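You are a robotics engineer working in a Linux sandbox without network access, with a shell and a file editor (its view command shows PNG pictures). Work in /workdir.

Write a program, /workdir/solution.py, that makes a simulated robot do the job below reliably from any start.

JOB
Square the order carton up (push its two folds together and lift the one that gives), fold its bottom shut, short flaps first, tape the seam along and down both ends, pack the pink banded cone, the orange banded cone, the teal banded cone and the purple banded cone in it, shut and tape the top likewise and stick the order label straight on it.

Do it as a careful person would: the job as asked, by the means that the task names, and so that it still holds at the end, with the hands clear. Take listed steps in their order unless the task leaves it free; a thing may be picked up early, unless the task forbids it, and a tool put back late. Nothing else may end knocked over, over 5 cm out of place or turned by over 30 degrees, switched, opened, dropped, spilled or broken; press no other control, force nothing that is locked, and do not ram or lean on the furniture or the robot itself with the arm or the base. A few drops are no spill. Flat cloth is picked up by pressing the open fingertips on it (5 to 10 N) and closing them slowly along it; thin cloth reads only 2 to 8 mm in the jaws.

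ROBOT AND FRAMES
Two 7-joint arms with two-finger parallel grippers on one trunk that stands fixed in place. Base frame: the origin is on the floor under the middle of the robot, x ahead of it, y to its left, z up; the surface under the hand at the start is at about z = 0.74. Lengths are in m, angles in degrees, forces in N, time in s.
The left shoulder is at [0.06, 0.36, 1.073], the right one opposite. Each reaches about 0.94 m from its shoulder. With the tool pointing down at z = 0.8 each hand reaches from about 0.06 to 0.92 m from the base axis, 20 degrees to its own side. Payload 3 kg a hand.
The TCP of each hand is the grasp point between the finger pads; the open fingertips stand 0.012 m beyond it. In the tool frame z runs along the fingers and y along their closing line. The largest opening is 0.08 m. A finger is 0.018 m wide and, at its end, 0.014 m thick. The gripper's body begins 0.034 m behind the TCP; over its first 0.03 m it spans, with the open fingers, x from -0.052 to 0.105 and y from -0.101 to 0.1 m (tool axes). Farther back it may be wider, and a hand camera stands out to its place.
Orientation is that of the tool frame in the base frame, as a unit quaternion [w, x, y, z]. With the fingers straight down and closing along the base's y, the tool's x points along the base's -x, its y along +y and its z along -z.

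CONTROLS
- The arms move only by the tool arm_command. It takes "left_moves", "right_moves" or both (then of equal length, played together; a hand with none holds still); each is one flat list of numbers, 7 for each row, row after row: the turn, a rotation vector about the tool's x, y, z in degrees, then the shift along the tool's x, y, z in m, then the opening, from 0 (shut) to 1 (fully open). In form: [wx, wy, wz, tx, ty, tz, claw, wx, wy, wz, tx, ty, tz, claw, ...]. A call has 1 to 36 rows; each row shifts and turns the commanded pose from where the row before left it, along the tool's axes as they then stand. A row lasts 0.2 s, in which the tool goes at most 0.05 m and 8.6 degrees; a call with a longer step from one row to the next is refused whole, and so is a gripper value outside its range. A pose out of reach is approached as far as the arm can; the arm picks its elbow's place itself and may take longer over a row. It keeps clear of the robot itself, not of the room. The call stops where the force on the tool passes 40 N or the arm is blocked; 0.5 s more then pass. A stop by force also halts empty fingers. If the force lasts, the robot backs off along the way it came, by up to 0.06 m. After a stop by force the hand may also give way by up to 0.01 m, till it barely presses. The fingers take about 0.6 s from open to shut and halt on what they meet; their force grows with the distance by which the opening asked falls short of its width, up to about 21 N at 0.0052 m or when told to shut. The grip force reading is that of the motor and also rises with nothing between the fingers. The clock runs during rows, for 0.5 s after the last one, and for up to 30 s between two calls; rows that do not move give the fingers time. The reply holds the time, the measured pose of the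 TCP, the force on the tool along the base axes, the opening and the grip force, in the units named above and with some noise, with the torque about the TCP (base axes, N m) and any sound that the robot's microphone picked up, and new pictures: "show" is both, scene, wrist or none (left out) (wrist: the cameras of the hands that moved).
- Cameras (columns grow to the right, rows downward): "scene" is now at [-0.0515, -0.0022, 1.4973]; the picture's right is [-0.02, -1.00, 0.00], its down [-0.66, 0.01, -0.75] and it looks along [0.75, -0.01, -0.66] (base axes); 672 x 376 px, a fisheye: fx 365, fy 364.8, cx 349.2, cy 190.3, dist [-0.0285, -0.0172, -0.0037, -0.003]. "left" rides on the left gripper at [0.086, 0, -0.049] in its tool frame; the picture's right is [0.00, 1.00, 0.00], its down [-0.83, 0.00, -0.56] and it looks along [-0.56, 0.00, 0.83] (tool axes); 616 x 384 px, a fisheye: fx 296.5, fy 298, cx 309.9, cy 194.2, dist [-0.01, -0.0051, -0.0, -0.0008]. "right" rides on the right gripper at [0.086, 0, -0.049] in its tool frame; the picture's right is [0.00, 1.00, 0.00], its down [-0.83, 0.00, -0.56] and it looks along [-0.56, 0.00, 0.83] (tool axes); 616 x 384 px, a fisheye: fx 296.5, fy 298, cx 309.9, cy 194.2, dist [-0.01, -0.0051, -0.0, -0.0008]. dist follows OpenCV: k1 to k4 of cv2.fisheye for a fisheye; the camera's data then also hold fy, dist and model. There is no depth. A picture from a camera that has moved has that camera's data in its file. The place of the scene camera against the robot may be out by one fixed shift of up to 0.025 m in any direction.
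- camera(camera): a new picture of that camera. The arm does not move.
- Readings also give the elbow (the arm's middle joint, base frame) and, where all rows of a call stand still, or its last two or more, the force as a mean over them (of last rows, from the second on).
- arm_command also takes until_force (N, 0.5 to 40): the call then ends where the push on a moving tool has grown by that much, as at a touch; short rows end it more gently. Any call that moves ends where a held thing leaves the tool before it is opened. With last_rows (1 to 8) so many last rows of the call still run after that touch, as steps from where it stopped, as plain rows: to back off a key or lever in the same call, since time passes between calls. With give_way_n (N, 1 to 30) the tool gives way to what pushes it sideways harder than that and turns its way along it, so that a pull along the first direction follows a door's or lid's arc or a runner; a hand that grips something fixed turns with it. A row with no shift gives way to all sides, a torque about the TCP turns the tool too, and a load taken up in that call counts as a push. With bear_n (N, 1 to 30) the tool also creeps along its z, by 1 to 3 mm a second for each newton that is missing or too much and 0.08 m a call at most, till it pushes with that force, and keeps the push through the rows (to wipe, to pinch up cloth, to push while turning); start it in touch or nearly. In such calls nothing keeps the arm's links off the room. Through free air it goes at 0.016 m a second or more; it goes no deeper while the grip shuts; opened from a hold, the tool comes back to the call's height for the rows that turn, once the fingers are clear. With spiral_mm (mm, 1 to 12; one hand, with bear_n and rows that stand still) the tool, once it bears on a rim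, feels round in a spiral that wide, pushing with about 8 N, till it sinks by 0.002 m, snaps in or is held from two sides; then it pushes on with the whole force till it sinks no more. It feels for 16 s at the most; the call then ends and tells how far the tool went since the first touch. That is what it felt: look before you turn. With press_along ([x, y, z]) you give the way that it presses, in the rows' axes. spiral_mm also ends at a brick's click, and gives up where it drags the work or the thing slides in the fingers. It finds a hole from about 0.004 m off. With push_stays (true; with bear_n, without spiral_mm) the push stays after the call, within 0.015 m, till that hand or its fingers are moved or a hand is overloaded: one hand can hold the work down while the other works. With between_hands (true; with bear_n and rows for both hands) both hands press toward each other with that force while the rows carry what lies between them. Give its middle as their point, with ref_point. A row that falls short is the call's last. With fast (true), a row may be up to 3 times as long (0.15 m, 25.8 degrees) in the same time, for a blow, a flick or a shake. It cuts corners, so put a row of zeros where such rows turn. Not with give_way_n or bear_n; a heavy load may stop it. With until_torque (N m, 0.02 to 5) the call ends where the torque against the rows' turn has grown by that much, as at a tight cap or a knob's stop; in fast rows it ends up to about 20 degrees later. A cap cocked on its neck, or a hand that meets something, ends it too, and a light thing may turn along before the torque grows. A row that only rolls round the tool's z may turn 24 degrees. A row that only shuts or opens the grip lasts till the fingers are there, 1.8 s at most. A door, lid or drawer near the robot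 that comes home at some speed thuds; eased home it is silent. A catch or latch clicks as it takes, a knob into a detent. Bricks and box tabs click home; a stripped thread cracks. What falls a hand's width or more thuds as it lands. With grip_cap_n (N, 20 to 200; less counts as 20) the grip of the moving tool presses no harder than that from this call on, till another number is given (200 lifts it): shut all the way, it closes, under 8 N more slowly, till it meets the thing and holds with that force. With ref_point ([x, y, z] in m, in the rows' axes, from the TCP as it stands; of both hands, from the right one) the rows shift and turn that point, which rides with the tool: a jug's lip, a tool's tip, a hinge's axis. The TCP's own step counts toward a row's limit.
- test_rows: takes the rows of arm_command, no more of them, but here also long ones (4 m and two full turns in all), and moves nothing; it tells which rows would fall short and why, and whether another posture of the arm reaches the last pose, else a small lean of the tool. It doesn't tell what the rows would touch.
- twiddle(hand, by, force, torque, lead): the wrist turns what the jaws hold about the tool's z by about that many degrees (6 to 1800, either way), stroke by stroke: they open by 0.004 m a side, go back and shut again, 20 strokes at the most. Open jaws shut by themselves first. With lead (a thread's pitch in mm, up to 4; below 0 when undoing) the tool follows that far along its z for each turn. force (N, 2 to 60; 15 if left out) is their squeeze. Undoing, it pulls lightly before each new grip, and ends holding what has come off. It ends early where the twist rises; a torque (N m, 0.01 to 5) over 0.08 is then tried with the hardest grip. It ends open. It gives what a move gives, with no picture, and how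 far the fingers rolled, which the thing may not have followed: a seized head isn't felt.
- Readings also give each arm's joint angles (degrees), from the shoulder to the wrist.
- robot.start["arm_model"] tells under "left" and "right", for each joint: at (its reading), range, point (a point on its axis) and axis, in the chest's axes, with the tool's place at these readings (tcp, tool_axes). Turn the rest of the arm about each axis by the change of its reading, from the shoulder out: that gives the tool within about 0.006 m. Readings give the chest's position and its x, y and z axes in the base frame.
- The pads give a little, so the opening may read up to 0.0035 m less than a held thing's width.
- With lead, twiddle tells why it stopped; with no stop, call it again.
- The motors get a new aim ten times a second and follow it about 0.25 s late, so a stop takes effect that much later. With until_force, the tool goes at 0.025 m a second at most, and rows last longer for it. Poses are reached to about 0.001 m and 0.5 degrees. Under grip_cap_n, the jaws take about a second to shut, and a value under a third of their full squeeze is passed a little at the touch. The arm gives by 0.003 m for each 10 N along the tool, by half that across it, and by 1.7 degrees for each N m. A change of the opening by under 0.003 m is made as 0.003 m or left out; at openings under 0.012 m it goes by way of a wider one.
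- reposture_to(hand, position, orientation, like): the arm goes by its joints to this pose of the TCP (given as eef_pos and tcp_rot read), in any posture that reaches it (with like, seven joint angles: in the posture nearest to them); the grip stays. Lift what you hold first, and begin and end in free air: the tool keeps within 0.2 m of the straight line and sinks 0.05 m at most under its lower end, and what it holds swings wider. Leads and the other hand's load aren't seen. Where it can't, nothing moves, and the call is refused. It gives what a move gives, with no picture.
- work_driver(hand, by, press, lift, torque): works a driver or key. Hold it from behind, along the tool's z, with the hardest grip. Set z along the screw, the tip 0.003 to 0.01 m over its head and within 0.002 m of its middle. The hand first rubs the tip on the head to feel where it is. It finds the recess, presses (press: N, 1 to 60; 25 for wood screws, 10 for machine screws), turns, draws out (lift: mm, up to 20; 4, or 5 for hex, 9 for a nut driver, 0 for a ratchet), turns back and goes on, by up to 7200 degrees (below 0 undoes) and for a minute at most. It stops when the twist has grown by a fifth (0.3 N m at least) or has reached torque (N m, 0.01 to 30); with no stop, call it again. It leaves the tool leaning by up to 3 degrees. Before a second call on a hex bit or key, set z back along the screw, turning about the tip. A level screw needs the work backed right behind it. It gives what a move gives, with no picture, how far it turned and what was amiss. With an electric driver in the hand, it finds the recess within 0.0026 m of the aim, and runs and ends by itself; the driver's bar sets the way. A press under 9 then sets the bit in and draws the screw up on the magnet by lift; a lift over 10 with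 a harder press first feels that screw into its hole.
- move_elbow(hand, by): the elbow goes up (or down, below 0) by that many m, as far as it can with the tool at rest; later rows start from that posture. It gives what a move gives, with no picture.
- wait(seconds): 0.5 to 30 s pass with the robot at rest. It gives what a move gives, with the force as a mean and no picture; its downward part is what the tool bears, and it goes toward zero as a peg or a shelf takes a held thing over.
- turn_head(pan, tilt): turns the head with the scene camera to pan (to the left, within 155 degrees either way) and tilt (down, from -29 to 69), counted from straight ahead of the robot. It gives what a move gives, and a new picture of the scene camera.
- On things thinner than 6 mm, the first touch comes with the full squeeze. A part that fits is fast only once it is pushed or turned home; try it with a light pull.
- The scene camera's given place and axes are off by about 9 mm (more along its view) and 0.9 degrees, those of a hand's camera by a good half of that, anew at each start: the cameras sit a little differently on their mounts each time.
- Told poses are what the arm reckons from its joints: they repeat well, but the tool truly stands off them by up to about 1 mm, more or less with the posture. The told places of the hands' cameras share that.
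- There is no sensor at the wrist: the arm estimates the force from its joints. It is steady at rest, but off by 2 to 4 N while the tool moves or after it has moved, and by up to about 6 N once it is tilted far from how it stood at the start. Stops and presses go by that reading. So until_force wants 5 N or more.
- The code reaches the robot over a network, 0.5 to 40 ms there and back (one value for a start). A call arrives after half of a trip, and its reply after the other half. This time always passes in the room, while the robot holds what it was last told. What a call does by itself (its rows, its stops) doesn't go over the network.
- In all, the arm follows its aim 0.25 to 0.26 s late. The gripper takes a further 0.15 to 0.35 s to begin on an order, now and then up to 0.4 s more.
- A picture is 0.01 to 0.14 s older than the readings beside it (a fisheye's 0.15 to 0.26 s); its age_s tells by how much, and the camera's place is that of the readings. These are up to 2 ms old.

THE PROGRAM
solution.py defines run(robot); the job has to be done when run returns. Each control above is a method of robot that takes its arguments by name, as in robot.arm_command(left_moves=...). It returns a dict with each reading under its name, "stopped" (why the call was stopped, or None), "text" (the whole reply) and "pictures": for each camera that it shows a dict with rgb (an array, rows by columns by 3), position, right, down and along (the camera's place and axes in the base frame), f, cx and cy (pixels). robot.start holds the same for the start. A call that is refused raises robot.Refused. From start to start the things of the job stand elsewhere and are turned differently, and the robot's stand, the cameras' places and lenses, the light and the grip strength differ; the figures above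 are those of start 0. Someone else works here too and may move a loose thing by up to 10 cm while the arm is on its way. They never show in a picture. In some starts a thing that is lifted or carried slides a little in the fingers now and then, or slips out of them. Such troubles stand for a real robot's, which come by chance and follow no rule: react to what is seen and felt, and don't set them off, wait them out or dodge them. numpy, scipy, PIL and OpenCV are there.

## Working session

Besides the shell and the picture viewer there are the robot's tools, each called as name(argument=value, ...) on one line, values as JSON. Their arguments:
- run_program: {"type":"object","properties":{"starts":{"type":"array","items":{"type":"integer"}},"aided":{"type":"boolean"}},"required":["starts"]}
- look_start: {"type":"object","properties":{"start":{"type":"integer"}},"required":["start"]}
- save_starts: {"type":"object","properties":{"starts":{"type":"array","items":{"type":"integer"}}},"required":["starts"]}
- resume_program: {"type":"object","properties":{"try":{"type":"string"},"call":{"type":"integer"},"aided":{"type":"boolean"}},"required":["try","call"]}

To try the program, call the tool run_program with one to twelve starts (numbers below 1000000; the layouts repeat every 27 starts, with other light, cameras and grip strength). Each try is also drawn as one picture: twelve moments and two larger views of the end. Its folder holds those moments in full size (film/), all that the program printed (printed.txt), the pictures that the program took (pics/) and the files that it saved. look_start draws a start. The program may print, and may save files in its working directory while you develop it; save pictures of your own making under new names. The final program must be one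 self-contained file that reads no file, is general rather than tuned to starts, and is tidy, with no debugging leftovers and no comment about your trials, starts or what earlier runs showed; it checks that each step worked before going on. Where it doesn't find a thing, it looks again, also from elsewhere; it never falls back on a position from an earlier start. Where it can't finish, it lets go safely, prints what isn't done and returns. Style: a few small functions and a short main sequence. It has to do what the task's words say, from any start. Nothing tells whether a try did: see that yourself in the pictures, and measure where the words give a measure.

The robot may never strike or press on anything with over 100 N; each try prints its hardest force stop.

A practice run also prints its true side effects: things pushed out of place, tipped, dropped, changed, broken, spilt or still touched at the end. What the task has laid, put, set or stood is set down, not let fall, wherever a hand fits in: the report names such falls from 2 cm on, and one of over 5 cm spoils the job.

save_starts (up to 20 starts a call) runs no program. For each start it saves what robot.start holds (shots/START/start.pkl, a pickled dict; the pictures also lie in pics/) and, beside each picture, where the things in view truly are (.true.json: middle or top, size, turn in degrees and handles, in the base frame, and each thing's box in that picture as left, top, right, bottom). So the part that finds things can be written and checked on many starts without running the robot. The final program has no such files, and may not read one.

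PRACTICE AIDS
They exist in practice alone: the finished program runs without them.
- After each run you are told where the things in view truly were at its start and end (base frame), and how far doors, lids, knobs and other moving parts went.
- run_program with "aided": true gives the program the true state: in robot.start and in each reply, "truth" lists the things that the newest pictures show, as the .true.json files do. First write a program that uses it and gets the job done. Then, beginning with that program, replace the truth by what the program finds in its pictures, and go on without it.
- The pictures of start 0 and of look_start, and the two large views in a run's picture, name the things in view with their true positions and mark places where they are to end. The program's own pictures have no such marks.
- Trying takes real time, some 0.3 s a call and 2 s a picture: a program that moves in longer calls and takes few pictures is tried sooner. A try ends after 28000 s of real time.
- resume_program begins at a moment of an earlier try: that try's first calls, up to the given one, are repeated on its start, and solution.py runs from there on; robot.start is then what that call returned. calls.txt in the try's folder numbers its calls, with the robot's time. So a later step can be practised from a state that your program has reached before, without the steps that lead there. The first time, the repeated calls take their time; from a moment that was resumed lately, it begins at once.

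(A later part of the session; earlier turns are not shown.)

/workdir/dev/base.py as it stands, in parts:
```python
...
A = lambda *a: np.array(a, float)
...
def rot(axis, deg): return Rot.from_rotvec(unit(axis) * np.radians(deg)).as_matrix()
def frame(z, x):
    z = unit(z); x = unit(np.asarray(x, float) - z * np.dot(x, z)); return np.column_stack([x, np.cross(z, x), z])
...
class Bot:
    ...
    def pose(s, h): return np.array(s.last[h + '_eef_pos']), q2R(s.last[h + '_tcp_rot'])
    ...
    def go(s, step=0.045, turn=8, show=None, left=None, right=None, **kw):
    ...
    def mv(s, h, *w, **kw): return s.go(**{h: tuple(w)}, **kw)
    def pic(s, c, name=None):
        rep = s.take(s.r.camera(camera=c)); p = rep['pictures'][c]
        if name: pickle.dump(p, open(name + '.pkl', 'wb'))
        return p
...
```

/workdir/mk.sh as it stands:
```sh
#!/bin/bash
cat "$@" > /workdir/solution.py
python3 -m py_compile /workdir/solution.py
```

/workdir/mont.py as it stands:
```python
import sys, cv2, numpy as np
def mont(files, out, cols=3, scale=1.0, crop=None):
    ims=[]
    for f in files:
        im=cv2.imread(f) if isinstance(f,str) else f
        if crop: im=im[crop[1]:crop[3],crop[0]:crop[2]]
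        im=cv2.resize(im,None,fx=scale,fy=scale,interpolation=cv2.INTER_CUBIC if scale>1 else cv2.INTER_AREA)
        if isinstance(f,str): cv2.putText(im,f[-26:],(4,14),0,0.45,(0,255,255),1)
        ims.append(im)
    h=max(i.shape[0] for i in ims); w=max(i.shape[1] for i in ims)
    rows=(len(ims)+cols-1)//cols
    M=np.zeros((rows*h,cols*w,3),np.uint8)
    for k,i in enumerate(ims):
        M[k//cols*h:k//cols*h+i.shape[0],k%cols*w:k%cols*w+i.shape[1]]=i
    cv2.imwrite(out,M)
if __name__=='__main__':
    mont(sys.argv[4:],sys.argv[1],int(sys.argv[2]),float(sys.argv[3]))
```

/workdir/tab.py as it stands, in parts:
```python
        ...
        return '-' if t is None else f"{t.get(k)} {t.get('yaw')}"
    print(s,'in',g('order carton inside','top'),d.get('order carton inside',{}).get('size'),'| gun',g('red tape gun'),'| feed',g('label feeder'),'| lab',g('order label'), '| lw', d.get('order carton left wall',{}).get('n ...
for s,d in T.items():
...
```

View /workdir/v/a.png

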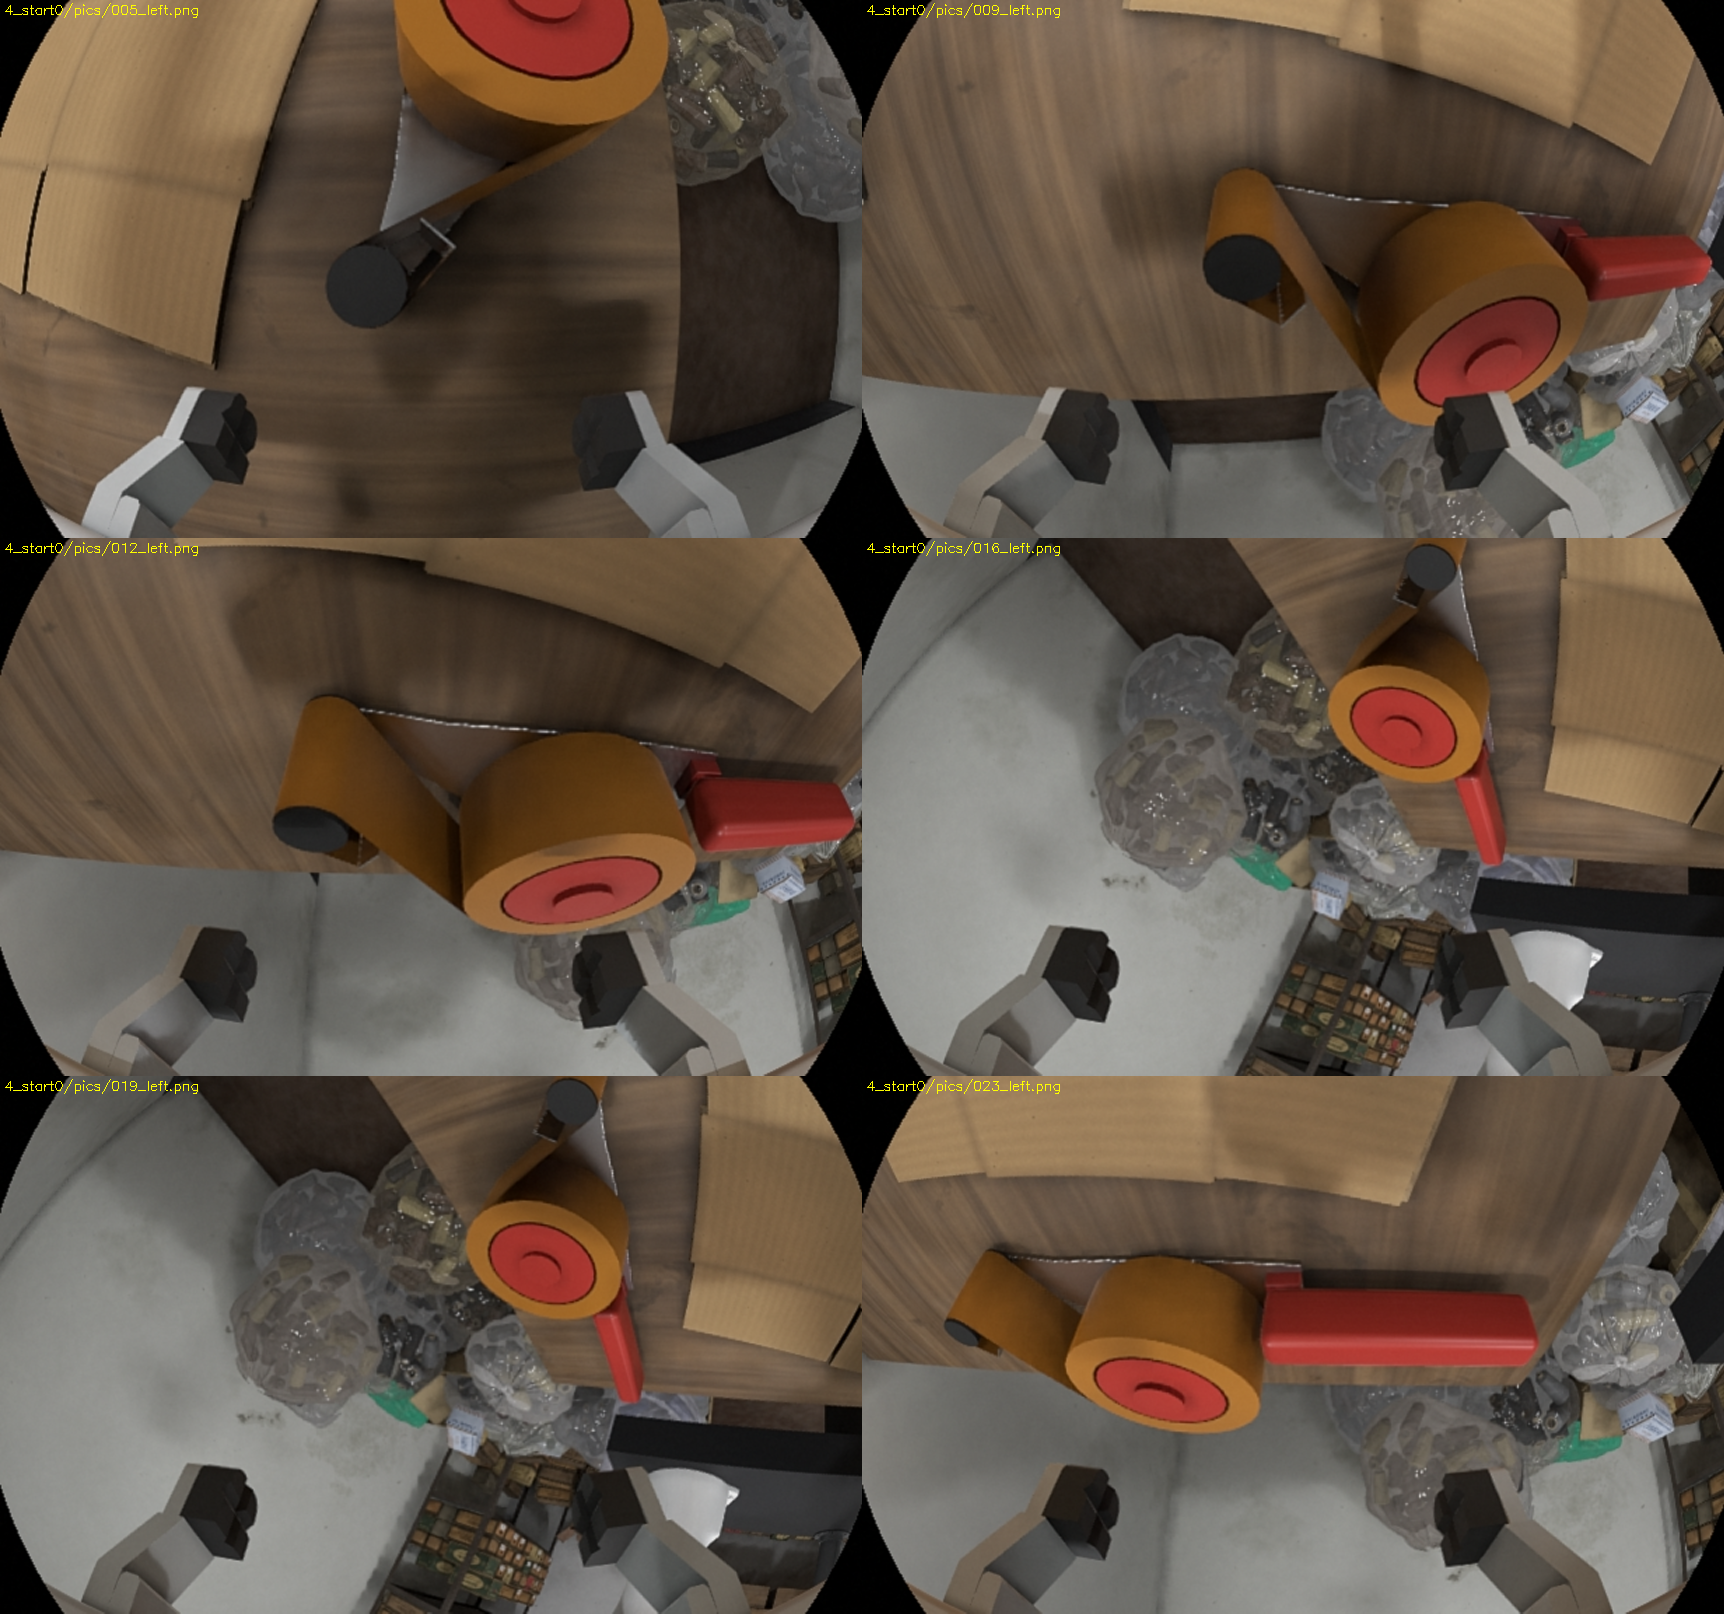

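View /workdir/v/b.png

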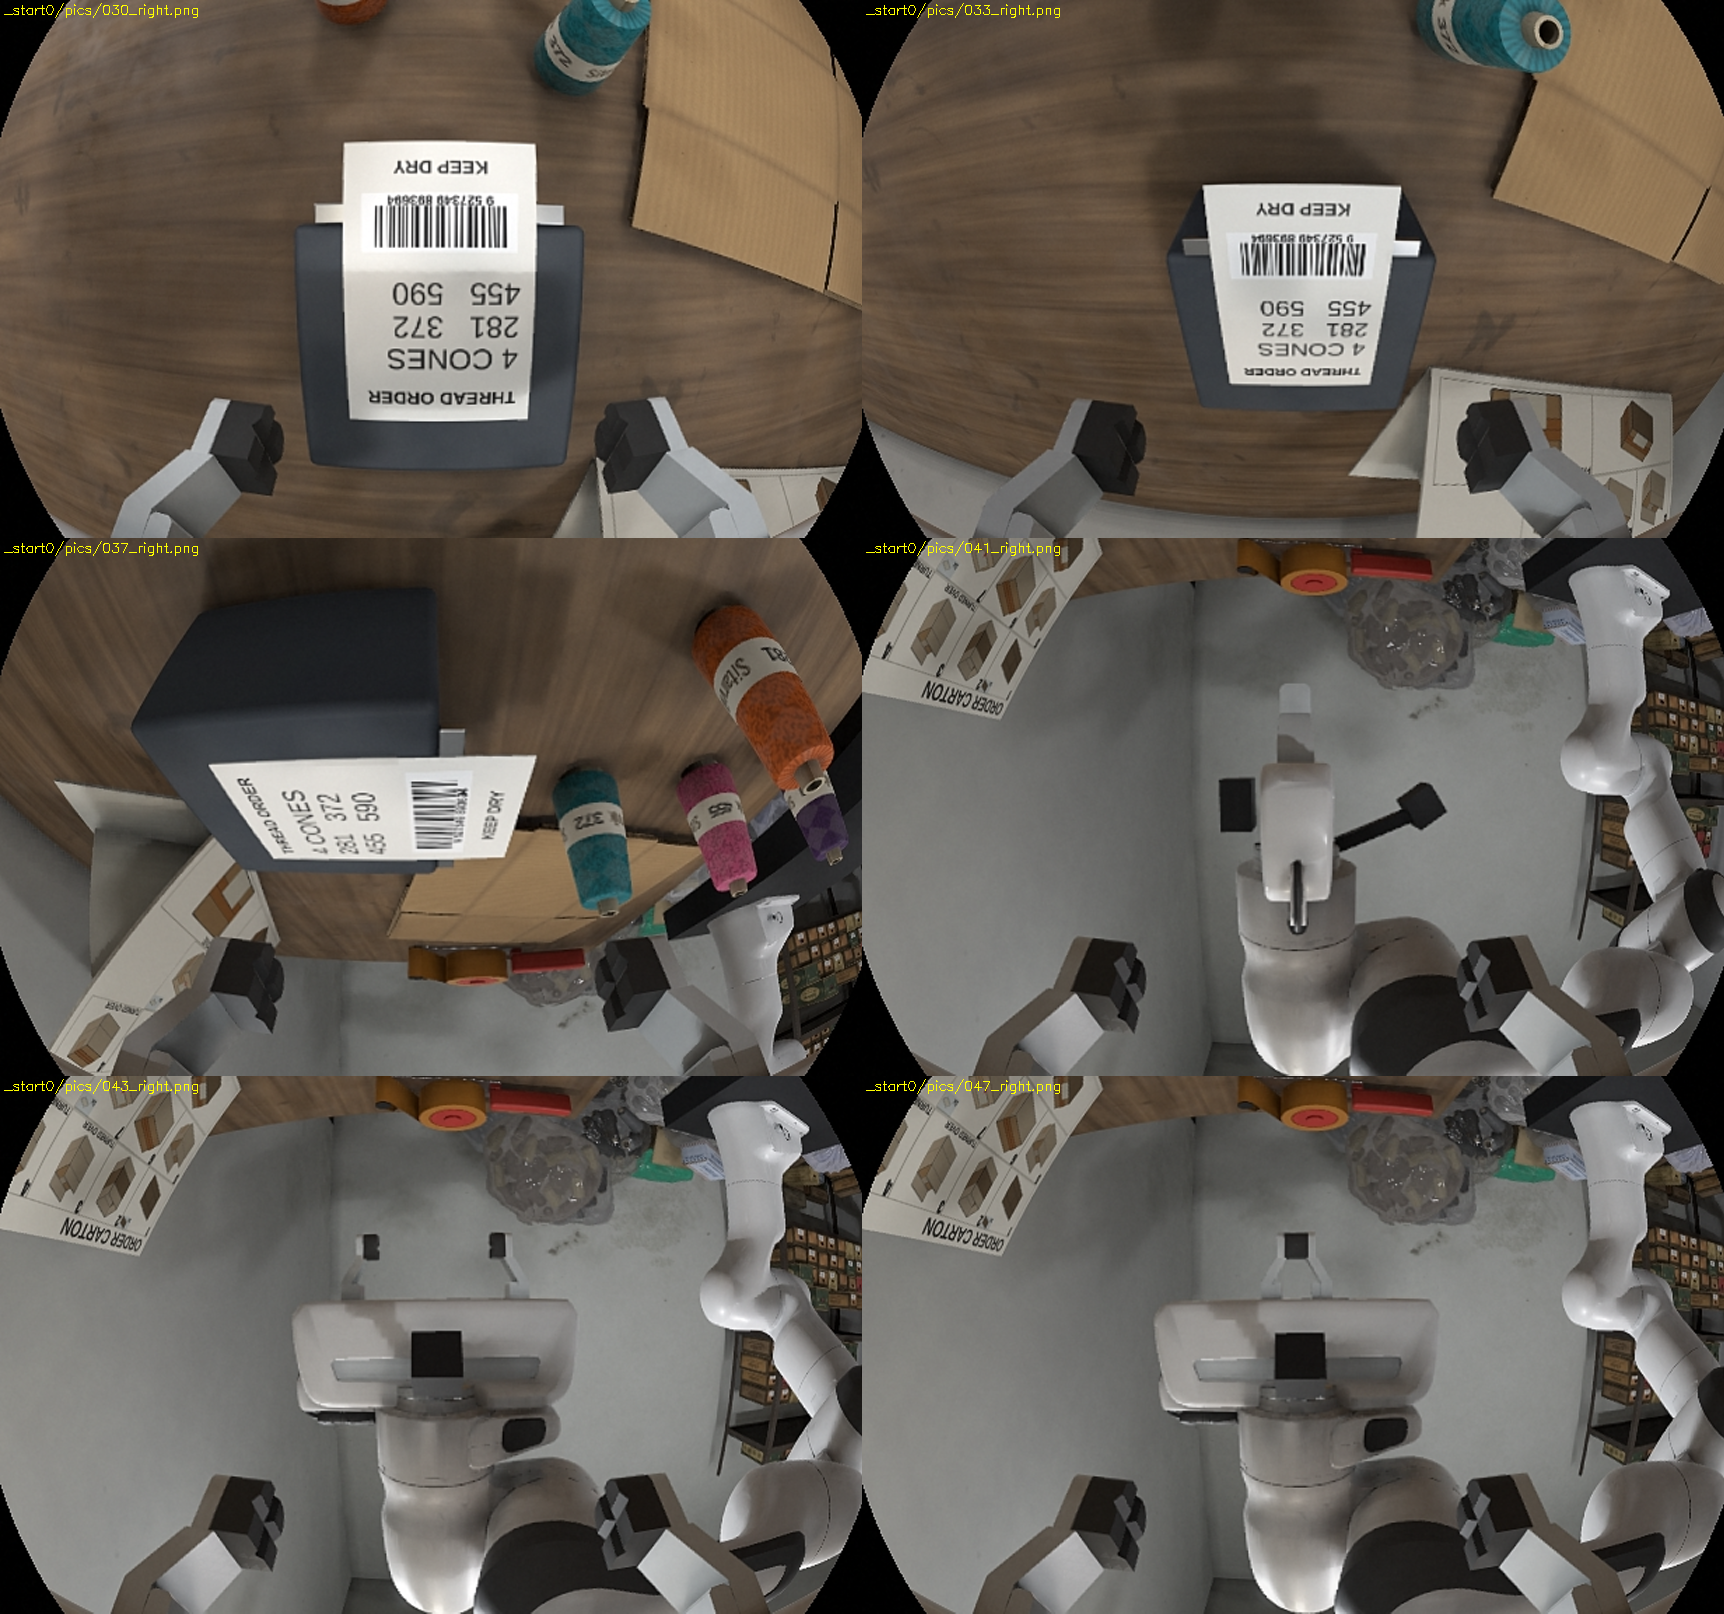

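```bash
cd /workdir; cat > cam.py <<'E'
import json, numpy as np, cv2
np.set_printoptions(precision=4, suppress=True, linewidth=200)
def load(f):
    c=json.load(open(f.replace('.png','.json'))); c['rgb']=cv2.imread(f)[:,:,::-1].copy()
    for k in ('position','right','down','along'): c[k]=np.array(c[k])
    return c
def rays(c,uv):
    uv=np.asarray(uv,float).reshape(-1,2)
    x=(uv[:,0]-c['cx'])/c['f']; y=(uv[:,1]-c['cy'])/c['fy']; rd=np.hypot(x,y)+1e-12; th=rd.copy(); k=c['dist']
    for _ in range(8): th=rd/(1+k[0]*th**2+k[1]*th**4+k[2]*th**6+k[3]*th**8)
    s=np.sin(th)/rd
    return np.outer(x*s,c['right'])+np.outer(y*s,c['down'])+np.outer(np.cos(th),c['along'])
def proj(c,P):
    d=np.asarray(P,float)-c['position']; x=d@c['right']; y=d@c['down']; z=d@c['along']; r=np.hypot(x,y)+1e-12; th=np.arctan2(r,z); k=c['dist']
    td=th*(1+k[0]*th**2+k[1]*th**4+k[2]*th**6+k[3]*th**8)
    return np.stack([c['cx']+c['f']*td*x/r,c['cy']+c['fy']*td*y/r],-1)
def ortho(c,o,eu,ev,nu,nv,res):
    u,v=np.meshgrid(np.arange(nu)*res,np.arange(nv)*res)
    P=np.asarray(o)+u[...,None]*np.asarray(eu)+v[...,None]*np.asarray(ev)
    uv=proj(c,P).astype(np.float32)
    return cv2.remap(c['rgb'],uv[...,0],uv[...,1],cv2.INTER_CUBIC)
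def grid(im,res,u0,v0,su=1,sv=1,step=0.01):
    im=im.copy()
    for ax,(a0,s,n) in enumerate(((u0,su,im.shape[1]),(v0,sv,im.shape[0]))):
        lo,hi=sorted((a0,a0+s*n*res))
        for k in range(int(np.ceil(lo/step)),int(hi/step)+1):
            i=int(round((k*step-a0)*s/res))
            if i<0 or i>=n: continue
            if ax==0: im[:,i]=im[:,i]*0.7+np.array([0,255,255])*0.3; cv2.putText(im,'%d'%round(k*step*1000),(i+1,10),0,0.35,(255,255,0),1)
            else: im[i]=im[i]*0.7+np.array([0,255,255])*0.3; cv2.putText(im,'%d'%round(k*step*1000),(0,i-1),0,0.35,(255,255,0),1)
    return im
E
python3 -c "
from cam import *
r=0.00025
c=load('runs/004_start0/pics/005_left.png')
a=grid(ortho(c,(.60,.47,.794),(1,0,0),(0,-1,0),500,480,r),r,.60,.47,1,-1)
c=load('runs/003_start0/pics/009_left.png')
r=0.0003
b=grid(ortho(c,(.38,.51,.794),(1,0,0),(0,-1,0),1150,500,r),r,.38,.51,1,-1)
c=load('runs/004_start0/pics/041_right.png')
r=0.00045
d=grid(ortho(c,(.6184+.12,.0998-.03,1.0497+.2),(-1,0,0),(0,0,-1),600,480,r),r,-.12,-.2,1,1,.02)
M=np.zeros((980,1150,3),np.uint8); M[:480,:500]=a; M[480:]=b; M[:480,520:1120]=d
cv2.imwrite('v/a.png',cv2.resize(M[:,:,::-1],None,fx=1.5,fy=1.5))
"
cat > dev/e2.py <<'E'
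def walls(b):
    b.truth={}; b.pic('scene')
    print('   ', {n[13:]:t['now'] for n,t in b.truth.items() if 'now' in t}, b.truth.get('order carton inside'))
def run(robot):
    b = Bot(robot)
    robot.turn_head(pan=8,tilt=48)
    t=b.truth['order carton inside']; u=rot(Z,t['yaw'])@X; w=np.cross(Z,u)
    c=np.array(t['top'])+w*0.055; c[2]=0.742
    Af=c-u*.105; B=c+u*.105; C=B+u*.15
    RL=frame(-Z,-u); RR=frame(-Z,u)
    zt=0.74+0.012+0.001
    pl=Af-u*.022; pr=C+u*.024
    b.go(left=(A(pl[0],pl[1],.9),RL,1),right=(A(pr[0],pr[1],.9),RR,1))
    b.go(left=(A(pl[0],pl[1],zt+.01),RL,1),right=(A(pr[0],pr[1],zt+.01),RR,1),show='both')
    for h in ('left','right'):
        b.mv(h,b.pose(h)[0]-Z*.02,None,until_force=6)
        b.mv(h,b.pose(h)[0]+Z*.002,None)
    b.mv('left',b.pose('left')[0]+u*.011,RL,step=.005)
    b.mv('right',b.pose('right')[0]-u*.03,RR,until_force=8)
    walls(b)
    p0=b.pose('right')[0]
    for a in (5,10,20,30,40,50):
        p=p0+(u*(np.cos(np.radians(a))-1)+Z*np.sin(np.radians(a)-np.radians(2)))*.15
        b.mv('right',p,RR,step=.005)
        walls(b)
    b.pic('left');b.pic('right')
E
./mk.sh dev/base.py dev/e2.py
```

```text
(no output)
```

View /workdir/v/a.png

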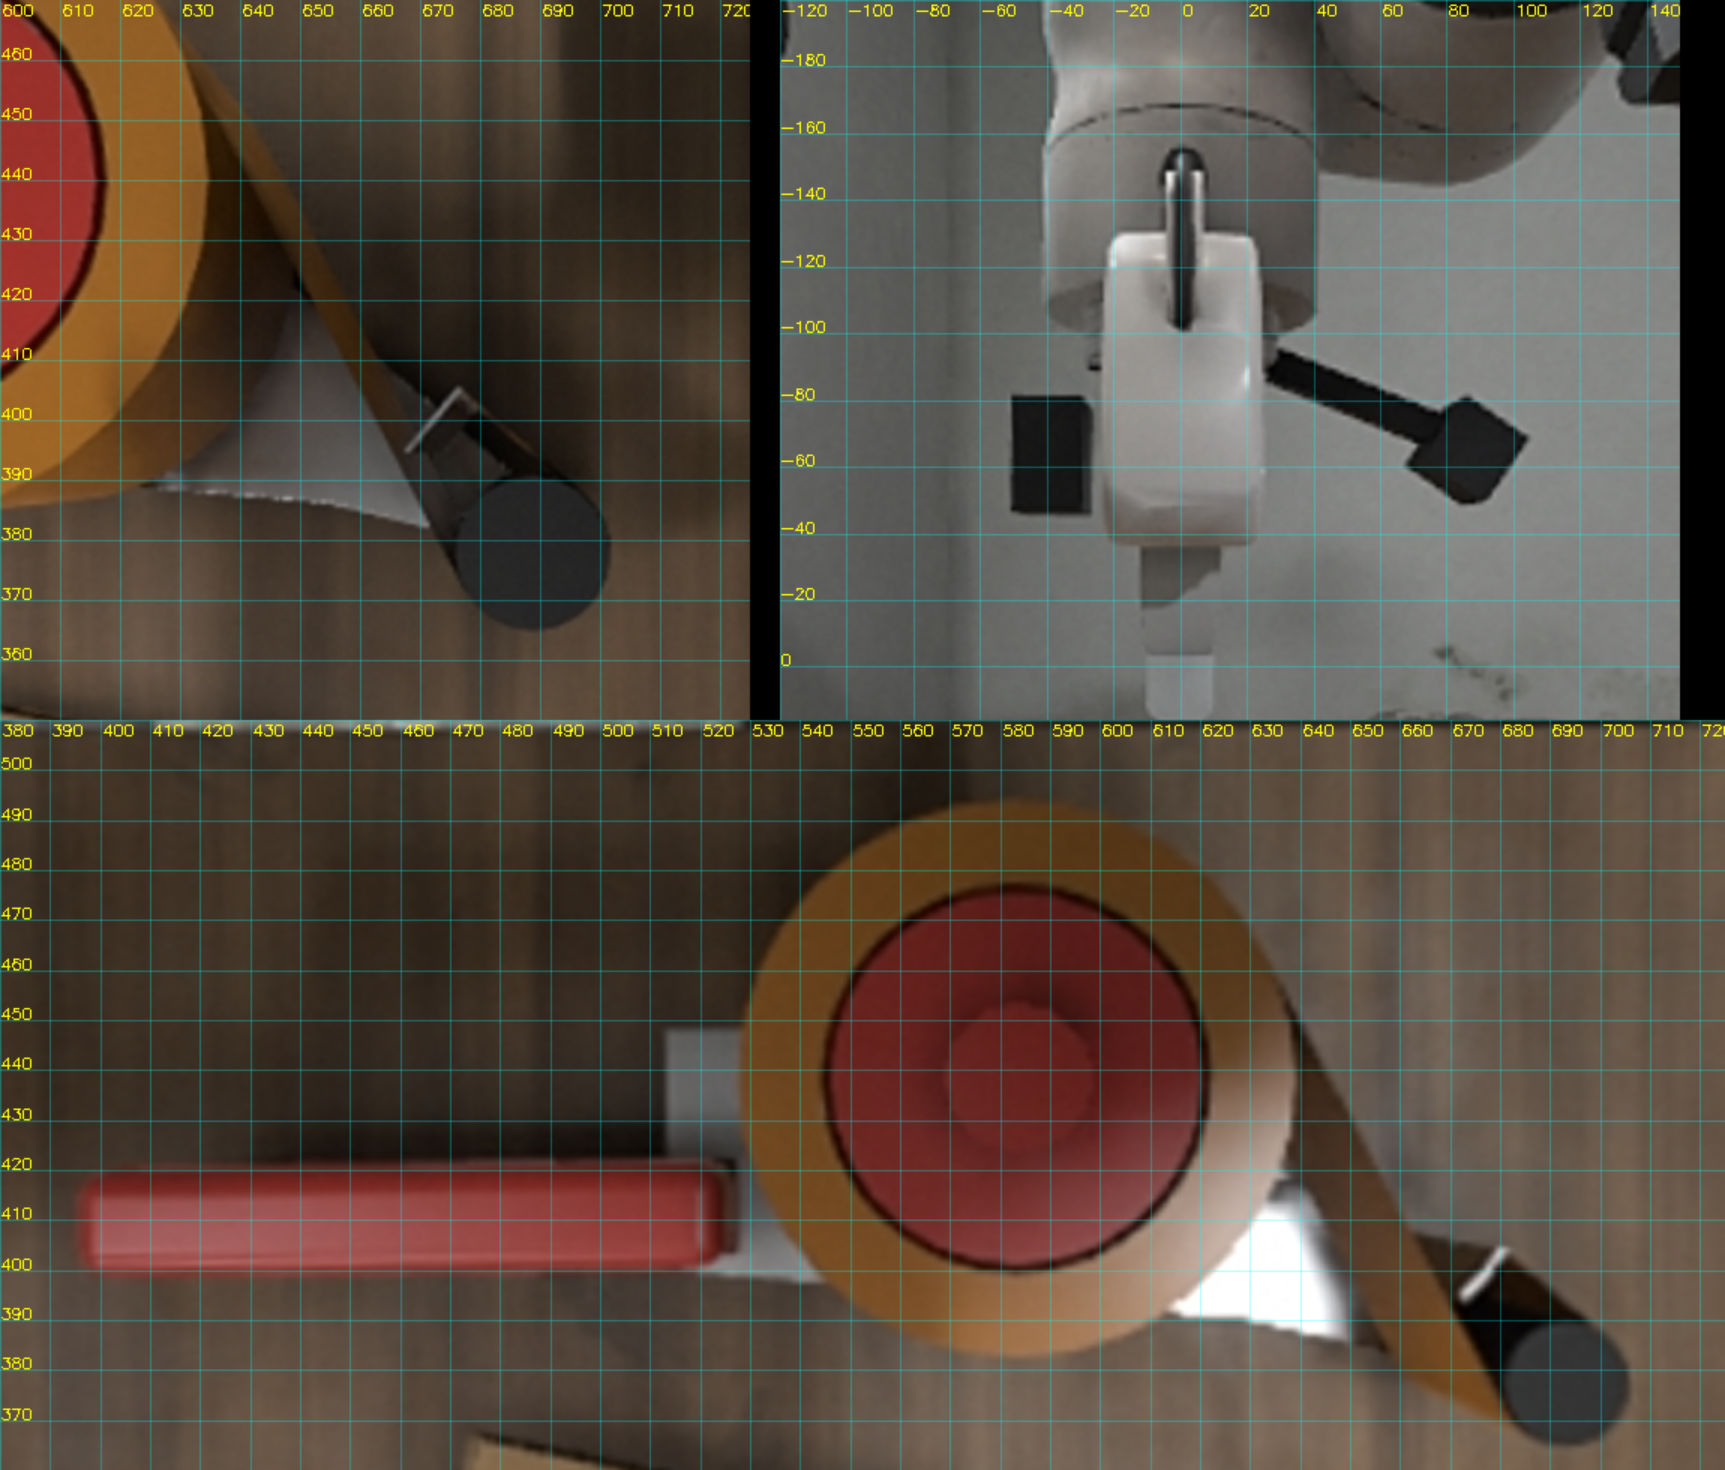

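run_program(starts=[16], aided=true)

```text
start 16: the program ran to its end; ended at 22 s after 24 calls; force stops 1, the hardest at 40 N; side effects: none; picture: runs/005_start16/film.png
truly, at the start (base frame, m): pink banded cone middle [0.682, -0.276, 0.787], turned -107.0 degrees; order carton inside top [0.6, 0.175, 0.818], turned -90.0 degrees; orange banded cone middle [0.563, -0.308, 0.787], turned 139.0 degrees; teal banded cone middle [0.482, -0.264, 0.787], turned 120.0 degrees; purple banded cone middle [0.495, -0.177, 0.787], turned -10.0 degrees; order label middle [0.765, -0.175, 0.815], turned -90.0 degrees; order carton left wall middle [0.655, 0.205, 0.748], turned to 2.0 degrees (shut 90.0, open 0.0); order carton left bottom flap middle [0.56, 0.205, 0.748], turned to 0.0 degrees (shut 90.0, open 0.0); order carton front bottom flap middle [0.556, 0.175, 0.742], turned to 0.0 degrees (shut 90.0, open 0.0); order carton back wall middle [0.655, 0.025, 0.751], turned to 178.0 degrees (shut 90.0, open 0.0); order carton back bottom flap middle [0.556, 0.025, 0.751], turned to 0.0 degrees (shut 90.0, open 0.0); order carton left top flap middle [0.75, 0.205, 0.748], turned to 0.0 degrees (shut 90.0, open 0.0); order carton front top flap middle [0.754, 0.175, 0.742], turned to 0.0 degrees (shut 90.0, open 0.0); order carton right wall middle [0.655, -0.005, 0.744], turned to 2.0 degrees (shut 90.0, open 0.0); order carton right bottom flap middle [0.56, -0.005, 0.744], turned to -0.0 degrees (shut 90.0, open 0.0); order carton back top flap middle [0.754, 0.025, 0.751], turned to 0.0 degrees (shut 90.0, open 0.0)
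truly, at the end (base frame, m): order carton middle [0.655, 0.175, 0.742], turned -90.0 degrees; pink banded cone middle [0.682, -0.276, 0.787], turned -107.0 degrees; order carton inside top [0.6, 0.175, 0.818], turned -90.0 degrees; orange banded cone middle [0.563, -0.308, 0.787], turned 139.0 degrees; teal banded cone middle [0.482, -0.264, 0.787], turned 120.0 degrees; purple banded cone middle [0.495, -0.177, 0.787], turned -10.0 degrees; order label middle [0.765, -0.175, 0.815], turned -90.0 degrees; order carton left wall middle [0.655, 0.205, 0.748], turned to 2.0 degrees (shut 90.0, open 0.0); red tape gun middle [0.654, 0.384, 0.769], turned 2.0 degrees; order carton left top flap middle [0.75, 0.205, 0.748], turned to 0.0 degrees (shut 90.0, open 0.0); order carton left bottom flap middle [0.56, 0.205, 0.748], turned to 0.0 degrees (shut 90.0, open 0.0); order carton back wall middle [0.655, 0.025, 0.751], turned to 178.0 degrees (shut 90.0, open 0.0); order carton right wall middle [0.655, -0.005, 0.744], turned to 2.0 degrees (shut 90.0, open 0.0); order carton front top flap middle [0.754, 0.175, 0.742], turned to 0.0 degrees (shut 90.0, open 0.0); order carton front bottom flap middle [0.556, 0.175, 0.742], turned to 0.0 degrees (shut 90.0, open 0.0); order carton right bottom flap middle [0.56, -0.005, 0.744], turned to -0.0 degrees (shut 90.0, open 0.0)
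truly, parts that move: order carton left wall turns from 90 (shut) to 0 (open) degrees: 2 at the start, 2 to 2 on the way, 2 at the end; order carton left bottom flap turns from 90 (shut) to 0 (open) degrees: 0 at the start, 0 to 0 on the way, 0 at the end; order carton front bottom flap turns from 90 (shut) to 0 (open) degrees: 0 at the start, 0 to 0 on the way, 0 at the end; order carton back wall turns from 90 (shut) to 0 (open) degrees: 178 at the start, 178 to 178 on the way, 178 at the end; order carton back bottom flap turns from 90 (shut) to 0 (open) degrees: 0 at the start, 0 to 0 on the way, 0 at the end; order carton left top flap turns from 90 (shut) to 0 (open) degrees: 0 at the start, 0 to 0 on the way, 0 at the end; order carton front top flap turns from 90 (shut) to 0 (open) degrees: 0 at the start, 0 to 0 on the way, 0 at the end; order carton right wall turns from 90 (shut) to 0 (open) degrees: 2 at the start, 2 to 2 on the way, 2 at the end
4] a0.4 F[ 0.4 -0.8  0.3] o0.08 g0.1 q[17.0, 43.0, 9.4, 99.9, -10.7, 37.9, -57.9]  
    {'right wall': 2.0, 'left wall': 2.0, 'back wall': 178.0, 'right top flap': -0.0, 'right bottom flap': -0.0, 'left top flap': 0.0, 'left bottom flap': 0.0, 'back top flap': 0.0} {'name': 'order carton inside', 'top': [0.6, 0.175, 0.818], 'size': [0.198, 0.138], 'yaw': -90.0}
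[14.6] r p[ 0.6553 -0.0706  0.8032] e[-0.3     0.0212  0.624 ] a0.4 F[-1.   0.7 -0.7] o0.08 g0.0 q[16.9, 41.3, 9.8, 100.4, -10.5, 39.0, -57.8]  
    {'right wall': 2.0, 'left wall': 2.0, 'back wall': 178.0, 'left top flap': 0.0, 'right bottom flap': -0.0, 'right top flap': -0.0, 'left bottom flap': 0.0, 'back bottom flap': 0.0} {'name': 'order carton inside', 'top': [0.6, 0.175, 0.818], 'size': [0.198, 0.138], 'yaw': -90.0}
[16.4] r p[ 0.6557 -0.0643  0.8282] e[ 0.1    -0.4461  0.1475] a0.4 F[-0.8 -0.2 -1. ] o0.08 g0.2 q[16.7, 39.1, 10.7, 99.9, -9.6, 41.9, -57.8]  
    {'left wall': 2.0, 'right wall': 2.0, 'back wall': 178.0, 'left top flap': 0.0, 'left bottom flap': 0.0, 'right top flap': -0.0, 'right bottom flap': -0.0, 'back top flap': 0.0} {'name': 'order carton inside', 'top': [0.6, 0.175, 0.818], 'size': [0.198, 0.138], 'yaw': -90.0}
[18.1] r p[ 0.656  -0.053   0.8521] e[ 0.4    -0.1962 -0.0207] a0.4 F[-1.3 -1.6  0.3] o0.08 g0.0 q[17.2, 37.5, 11.2, 98.8, -9.2, 44.7, -57.2]  
    {'left wall': 2.0, 'right wall': 2.0, 'back wall': 178.0, 'left top flap': 0.0, 'left bottom flap': 0.0, 'right top flap': -0.0, 'right bottom flap': -0.0, 'front bottom flap': 0.0} {'name': 'order carton inside', 'top': [0.6, 0.175, 0.818], 'size': [0.198, 0.138], 'yaw': -90.0}
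[19.9] r p[ 0.6557 -0.0378  0.8737] e[ 0.1     0.0067 -0.3492] a0.3 F[ 0.3 -0.4 -0.3] o0.08 g0.1 q[18.4, 36.4, 11.5, 96.8, -9.4, 47.9, -55.9]  
    {'left wall': 2.0, 'left top flap': 0.0, 'left bottom flap': 0.0, 'right wall': 2.0, 'back wall': 178.0, 'front bottom flap': 0.0, 'right bottom flap': -0.0, 'right top flap': -0.0} {'name': 'order carton inside', 'top': [0.6, 0.175, 0.818], 'size': [0.198, 0.138], 'yaw': -90.0}
[21.7] r p[ 0.6554 -0.0191  0.8934] e[-0.2     0.2181  0.2283] a0.3 F[-0.8  0.8  1.2] o0.08 g0.0 q[19.7, 36.1, 12.0, 94.0, -9.3, 51.0, -54.7]  
    {'left wall': 2.0, 'left top flap': 0.0, 'left bottom flap': 0.0, 'back wall': 178.0, 'right wall': 2.0, 'front bottom flap': 0.0, 'right bottom flap': -0.0, 'right top flap': -0.0} {'name': 'order carton inside', 'top': [0.6, 0.175, 0.818], 'size': [0.198, 0.138], 'yaw': -90.0}
```

```bash
cd /workdir; grep -v "^   " runs/005_start16/printed.txt | cut -c1-260 | head -14;  ls runs/005_start16/pics/*.png | head -8; python3 mont.py v/a.png 2 1.2 $(ls runs/005_start16/pics/*.png | sed -n '4,7p')
```

```text
[4.3] l p[0.6549 0.3021 0.8996] e[-0.1  0.1 -0.4] a0.3 F[ 0.1 -2.1 -0.3] o0.08 g0.1 q[-1.4, 21.5, 7.1, 116.6, -3.6, 42.2, -82.1]  
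[4.3] r p[ 0.655  -0.1038  0.8995] e[ 0.   0.2 -0.5] a0.2 F[-0.5  0.6  0.9] o0.08 g0.1 q[13.2, 29.2, 11.0, 104.6, -7.3, 47.0, -62.1]  
[5.8] l p[0.6559 0.3022 0.7764] e[ 0.9  0.2 13.4] a0.2 F[ 0.4 -0.8  0.2] o0.08 g0.0 q[-0.4, 36.2, 5.7, 115.0, -6.7, 29.1, -79.9] stopped in row 4 (right hand): the force on the tool passed its limit at 40 N (the readings are from after the stop); the commanded
[5.8] r p[ 0.6561 -0.1027  0.7803] e[ 1.1  1.3 17.3] a0.2 F[-1.3 -0.3 -1. ] o0.08 g0.0 q[14.7, 42.2, 9.0, 102.9, -10.5, 35.5, -59.9] stopped in row 4 (right hand): the force on the tool passed its limit at 40 N (the readings are from after the stop); the comma
[7.2] l p[0.6566 0.3019 0.758 ] e[ 0.7 -0.3  1.6] a0.0 F[ 1.2 -0.9  1.3] o0.08 g0.2 q[-0.2, 38.8, 5.4, 114.0, -7.1, 27.4, -79.7]  
[7.9] l p[0.6563 0.3018 0.7597] e[-0.3 -0.1 -0.3] a0.0 F[ 1.1 -0.6  1.7] o0.08 g0.0 q[-0.3, 38.6, 5.4, 114.1, -7.1, 27.6, -79.7]  
[8.9] r p[ 0.656  -0.1027  0.7798] e[ 0.   0.4 19.3] a0.4 F[-0.1  0.5  0. ] o0.08 g0.0 q[14.9, 42.3, 8.8, 103.0, -10.7, 35.1, -59.5] stopped in row 1 (right hand): the force on the tool changed by as much as was asked; the commanded pose now lies on the row's 
[9.7] r p[ 0.6559 -0.1029  0.7811] e[-0.1 -0.2 -0.7] a0.3 F[-0.2  0.5 -1.5] o0.08 g0.0 q[14.8, 42.2, 8.9, 103.0, -10.6, 35.5, -59.7]  
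[10.8] l p[0.6566 0.2909 0.76  ] e[0.3 0.1 0.3] a0.2 F[-0.8 -1.1 -0.1] o0.08 g0.1 q[0.7, 38.7, 5.5, 113.8, -7.2, 27.8, -78.6]  
[12.5] r p[ 0.6556 -0.0729  0.7817] e[-0.3  0.   0.6] a0.5 F[-0.5 -1.3 -0.2] o0.08 g0.1 q[17.1, 43.9, 9.3, 99.4, -10.5, 37.9, -57.5]  
[13.5] r p[ 0.656  -0.0724  0.7888] e[ 0.4    -0.0708 -0.7504] a0.4 F[ 0.4 -0.8  0.3] o0.08 g0.1 q[17.0, 43.0, 9.4, 99.9, -10.7, 37.9, -57.9]  
[14.6] r p[ 0.6553 -0.0706  0.8032] e[-0.3     0.0212  0.624 ] a0.4 F[-1.   0.7 -0.7] o0.08 g0.0 q[16.9, 41.3, 9.8, 100.4, -10.5, 39.0, -57.8]  
[16.4] r p[ 0.6557 -0.0643  0.8282] e[ 0.1    -0.4461  0.1475] a0.4 F[-0.8 -0.2 -1. ] o0.08 g0.2 q[16.7, 39.1, 10.7, 99.9, -9.6, 41.9, -57.8]  
[18.1] r p[ 0.656  -0.053   0.8521] e[ 0.4    -0.1962 -0.0207] a0.4 F[-1.3 -1.6  0.3] o0.08 g0.0 q[17.2, 37.5, 11.2, 98.8, -9.2, 44.7, -57.2]  
runs/005_start16/pics/000_left.png
runs/005_start16/pics/000_right.png
runs/005_start16/pics/000_scene.png
runs/005_start16/pics/001_scene.png
runs/005_start16/pics/003_left.png
runs/005_start16/pics/003_right.png
runs/005_start16/pics/003_scene.png
runs/005_start16/pics/011_scene.png
```

View /workdir/v/a.png

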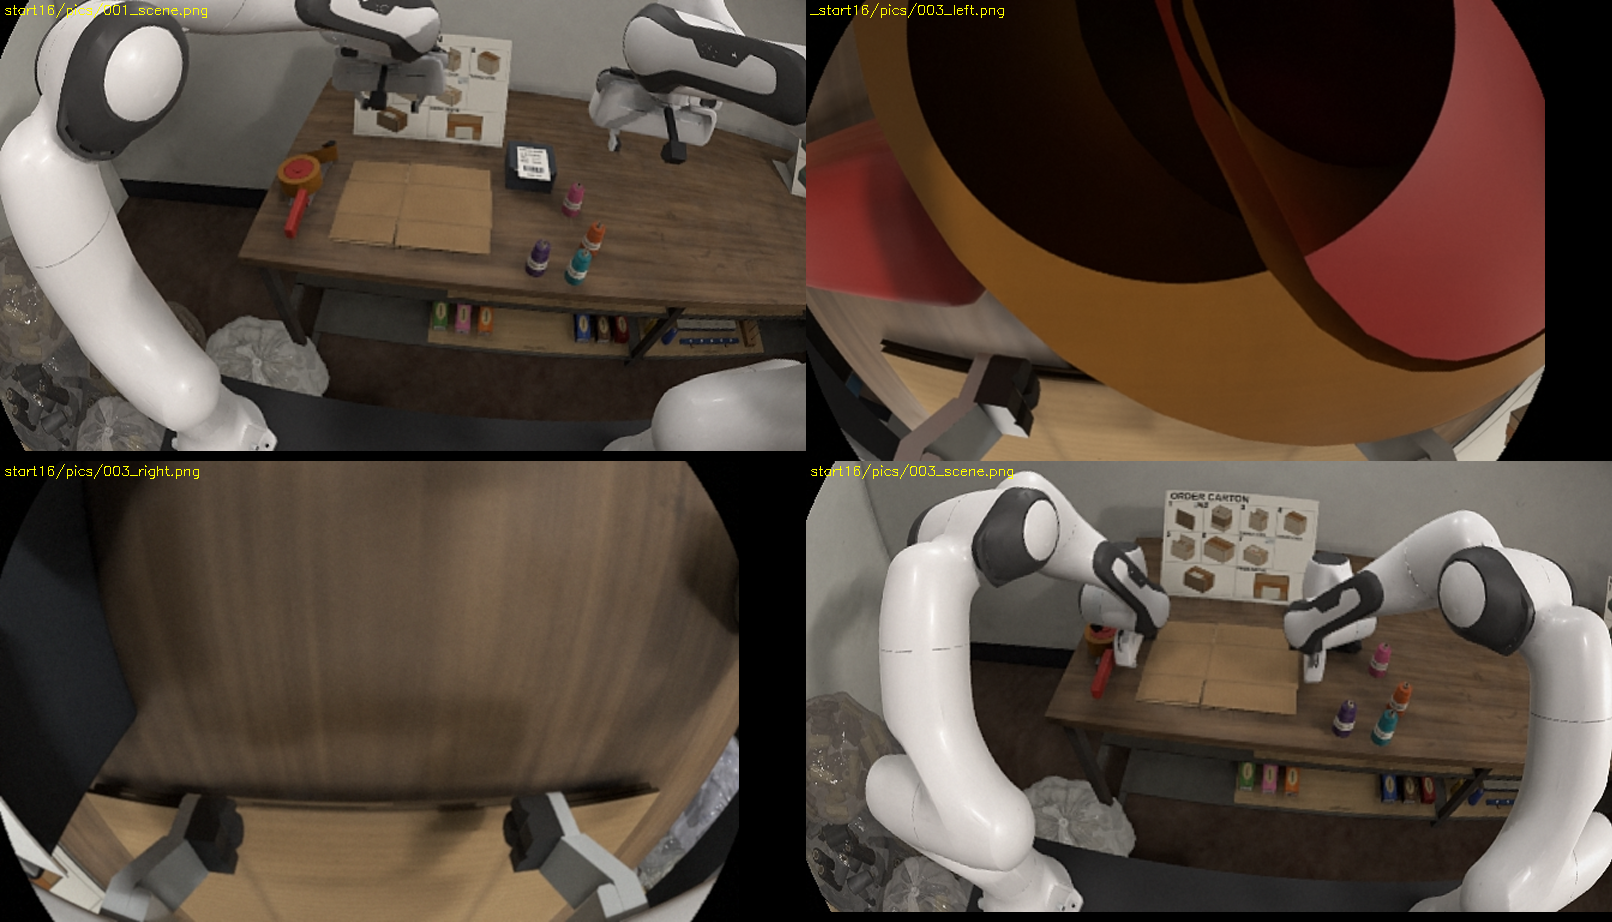

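```bash
cd /workdir; cat > dev/e2.py <<'E'
def walls(b):
    b.truth={}; b.pic('scene')
    print('   ', {n[13:]:t['now'] for n,t in b.truth.items() if 'now' in t}, b.truth.get('order carton inside'))
def carton(b):
    t=b.truth['order carton inside']; u=rot(Z,t['yaw'])@X; w=np.cross(Z,u)
    c=np.array(t['top'])+w*0.055; c[2]=0.742
    return c,u,w
def run(robot):
    b = Bot(robot)
    robot.turn_head(pan=8,tilt=48)
    c,u,w=carton(b)
    m=c+u*.075
    RL=frame(-Z,-u)
    b.go(left=(m+Z*.1,RL,1),right=(A(.55,-.3,1.0),frame(-Z,u)))
    b.mv('left',m+Z*.035)
    b.mv('left',m+Z*.0,until_force=8)
    b.mv('left',b.pose('left')[0]+A(-.06,-.02,0),step=.01,bear_n=8)
    b.mv('left',b.pose('left')[0]+Z*.1)
    walls(b); c,u,w=carton(b)
    Af=c-u*.105; B=c+u*.105; C=B+u*.15
    RL=frame(-Z,-u); RR=frame(-Z,u)
    zt=0.74+0.012+0.001
    pl=Af-u*.022; pr=C+u*.024
    b.go(left=(A(pl[0],pl[1],.9),RL,1),right=(A(pr[0],pr[1],.9),RR,1))
    b.go(left=(A(pl[0],pl[1],zt+.01),RL,1),right=(A(pr[0],pr[1],zt+.01),RR,1),show='both')
    for h in ('left','right'):
        b.mv(h,b.pose(h)[0]-Z*.02,None,until_force=6)
        b.mv(h,b.pose(h)[0]+Z*.002,None)
    b.mv('left',b.pose('left')[0]+u*.011,RL,step=.005)
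    b.mv('right',b.pose('right')[0]-u*.03,RR,until_force=8)
    walls(b)
    p0=b.pose('right')[0]
    for a in (5,10,20,30,40,50):
        p=p0+(u*(np.cos(np.radians(a))-1-.01)+Z*np.sin(np.radians(a)-np.radians(2)))*.15
        b.mv('right',p,RR,step=.005)
        walls(b)
    b.pic('left');b.pic('right')
E
./mk.sh dev/base.py dev/e2.py
```

```text
(no output)
```

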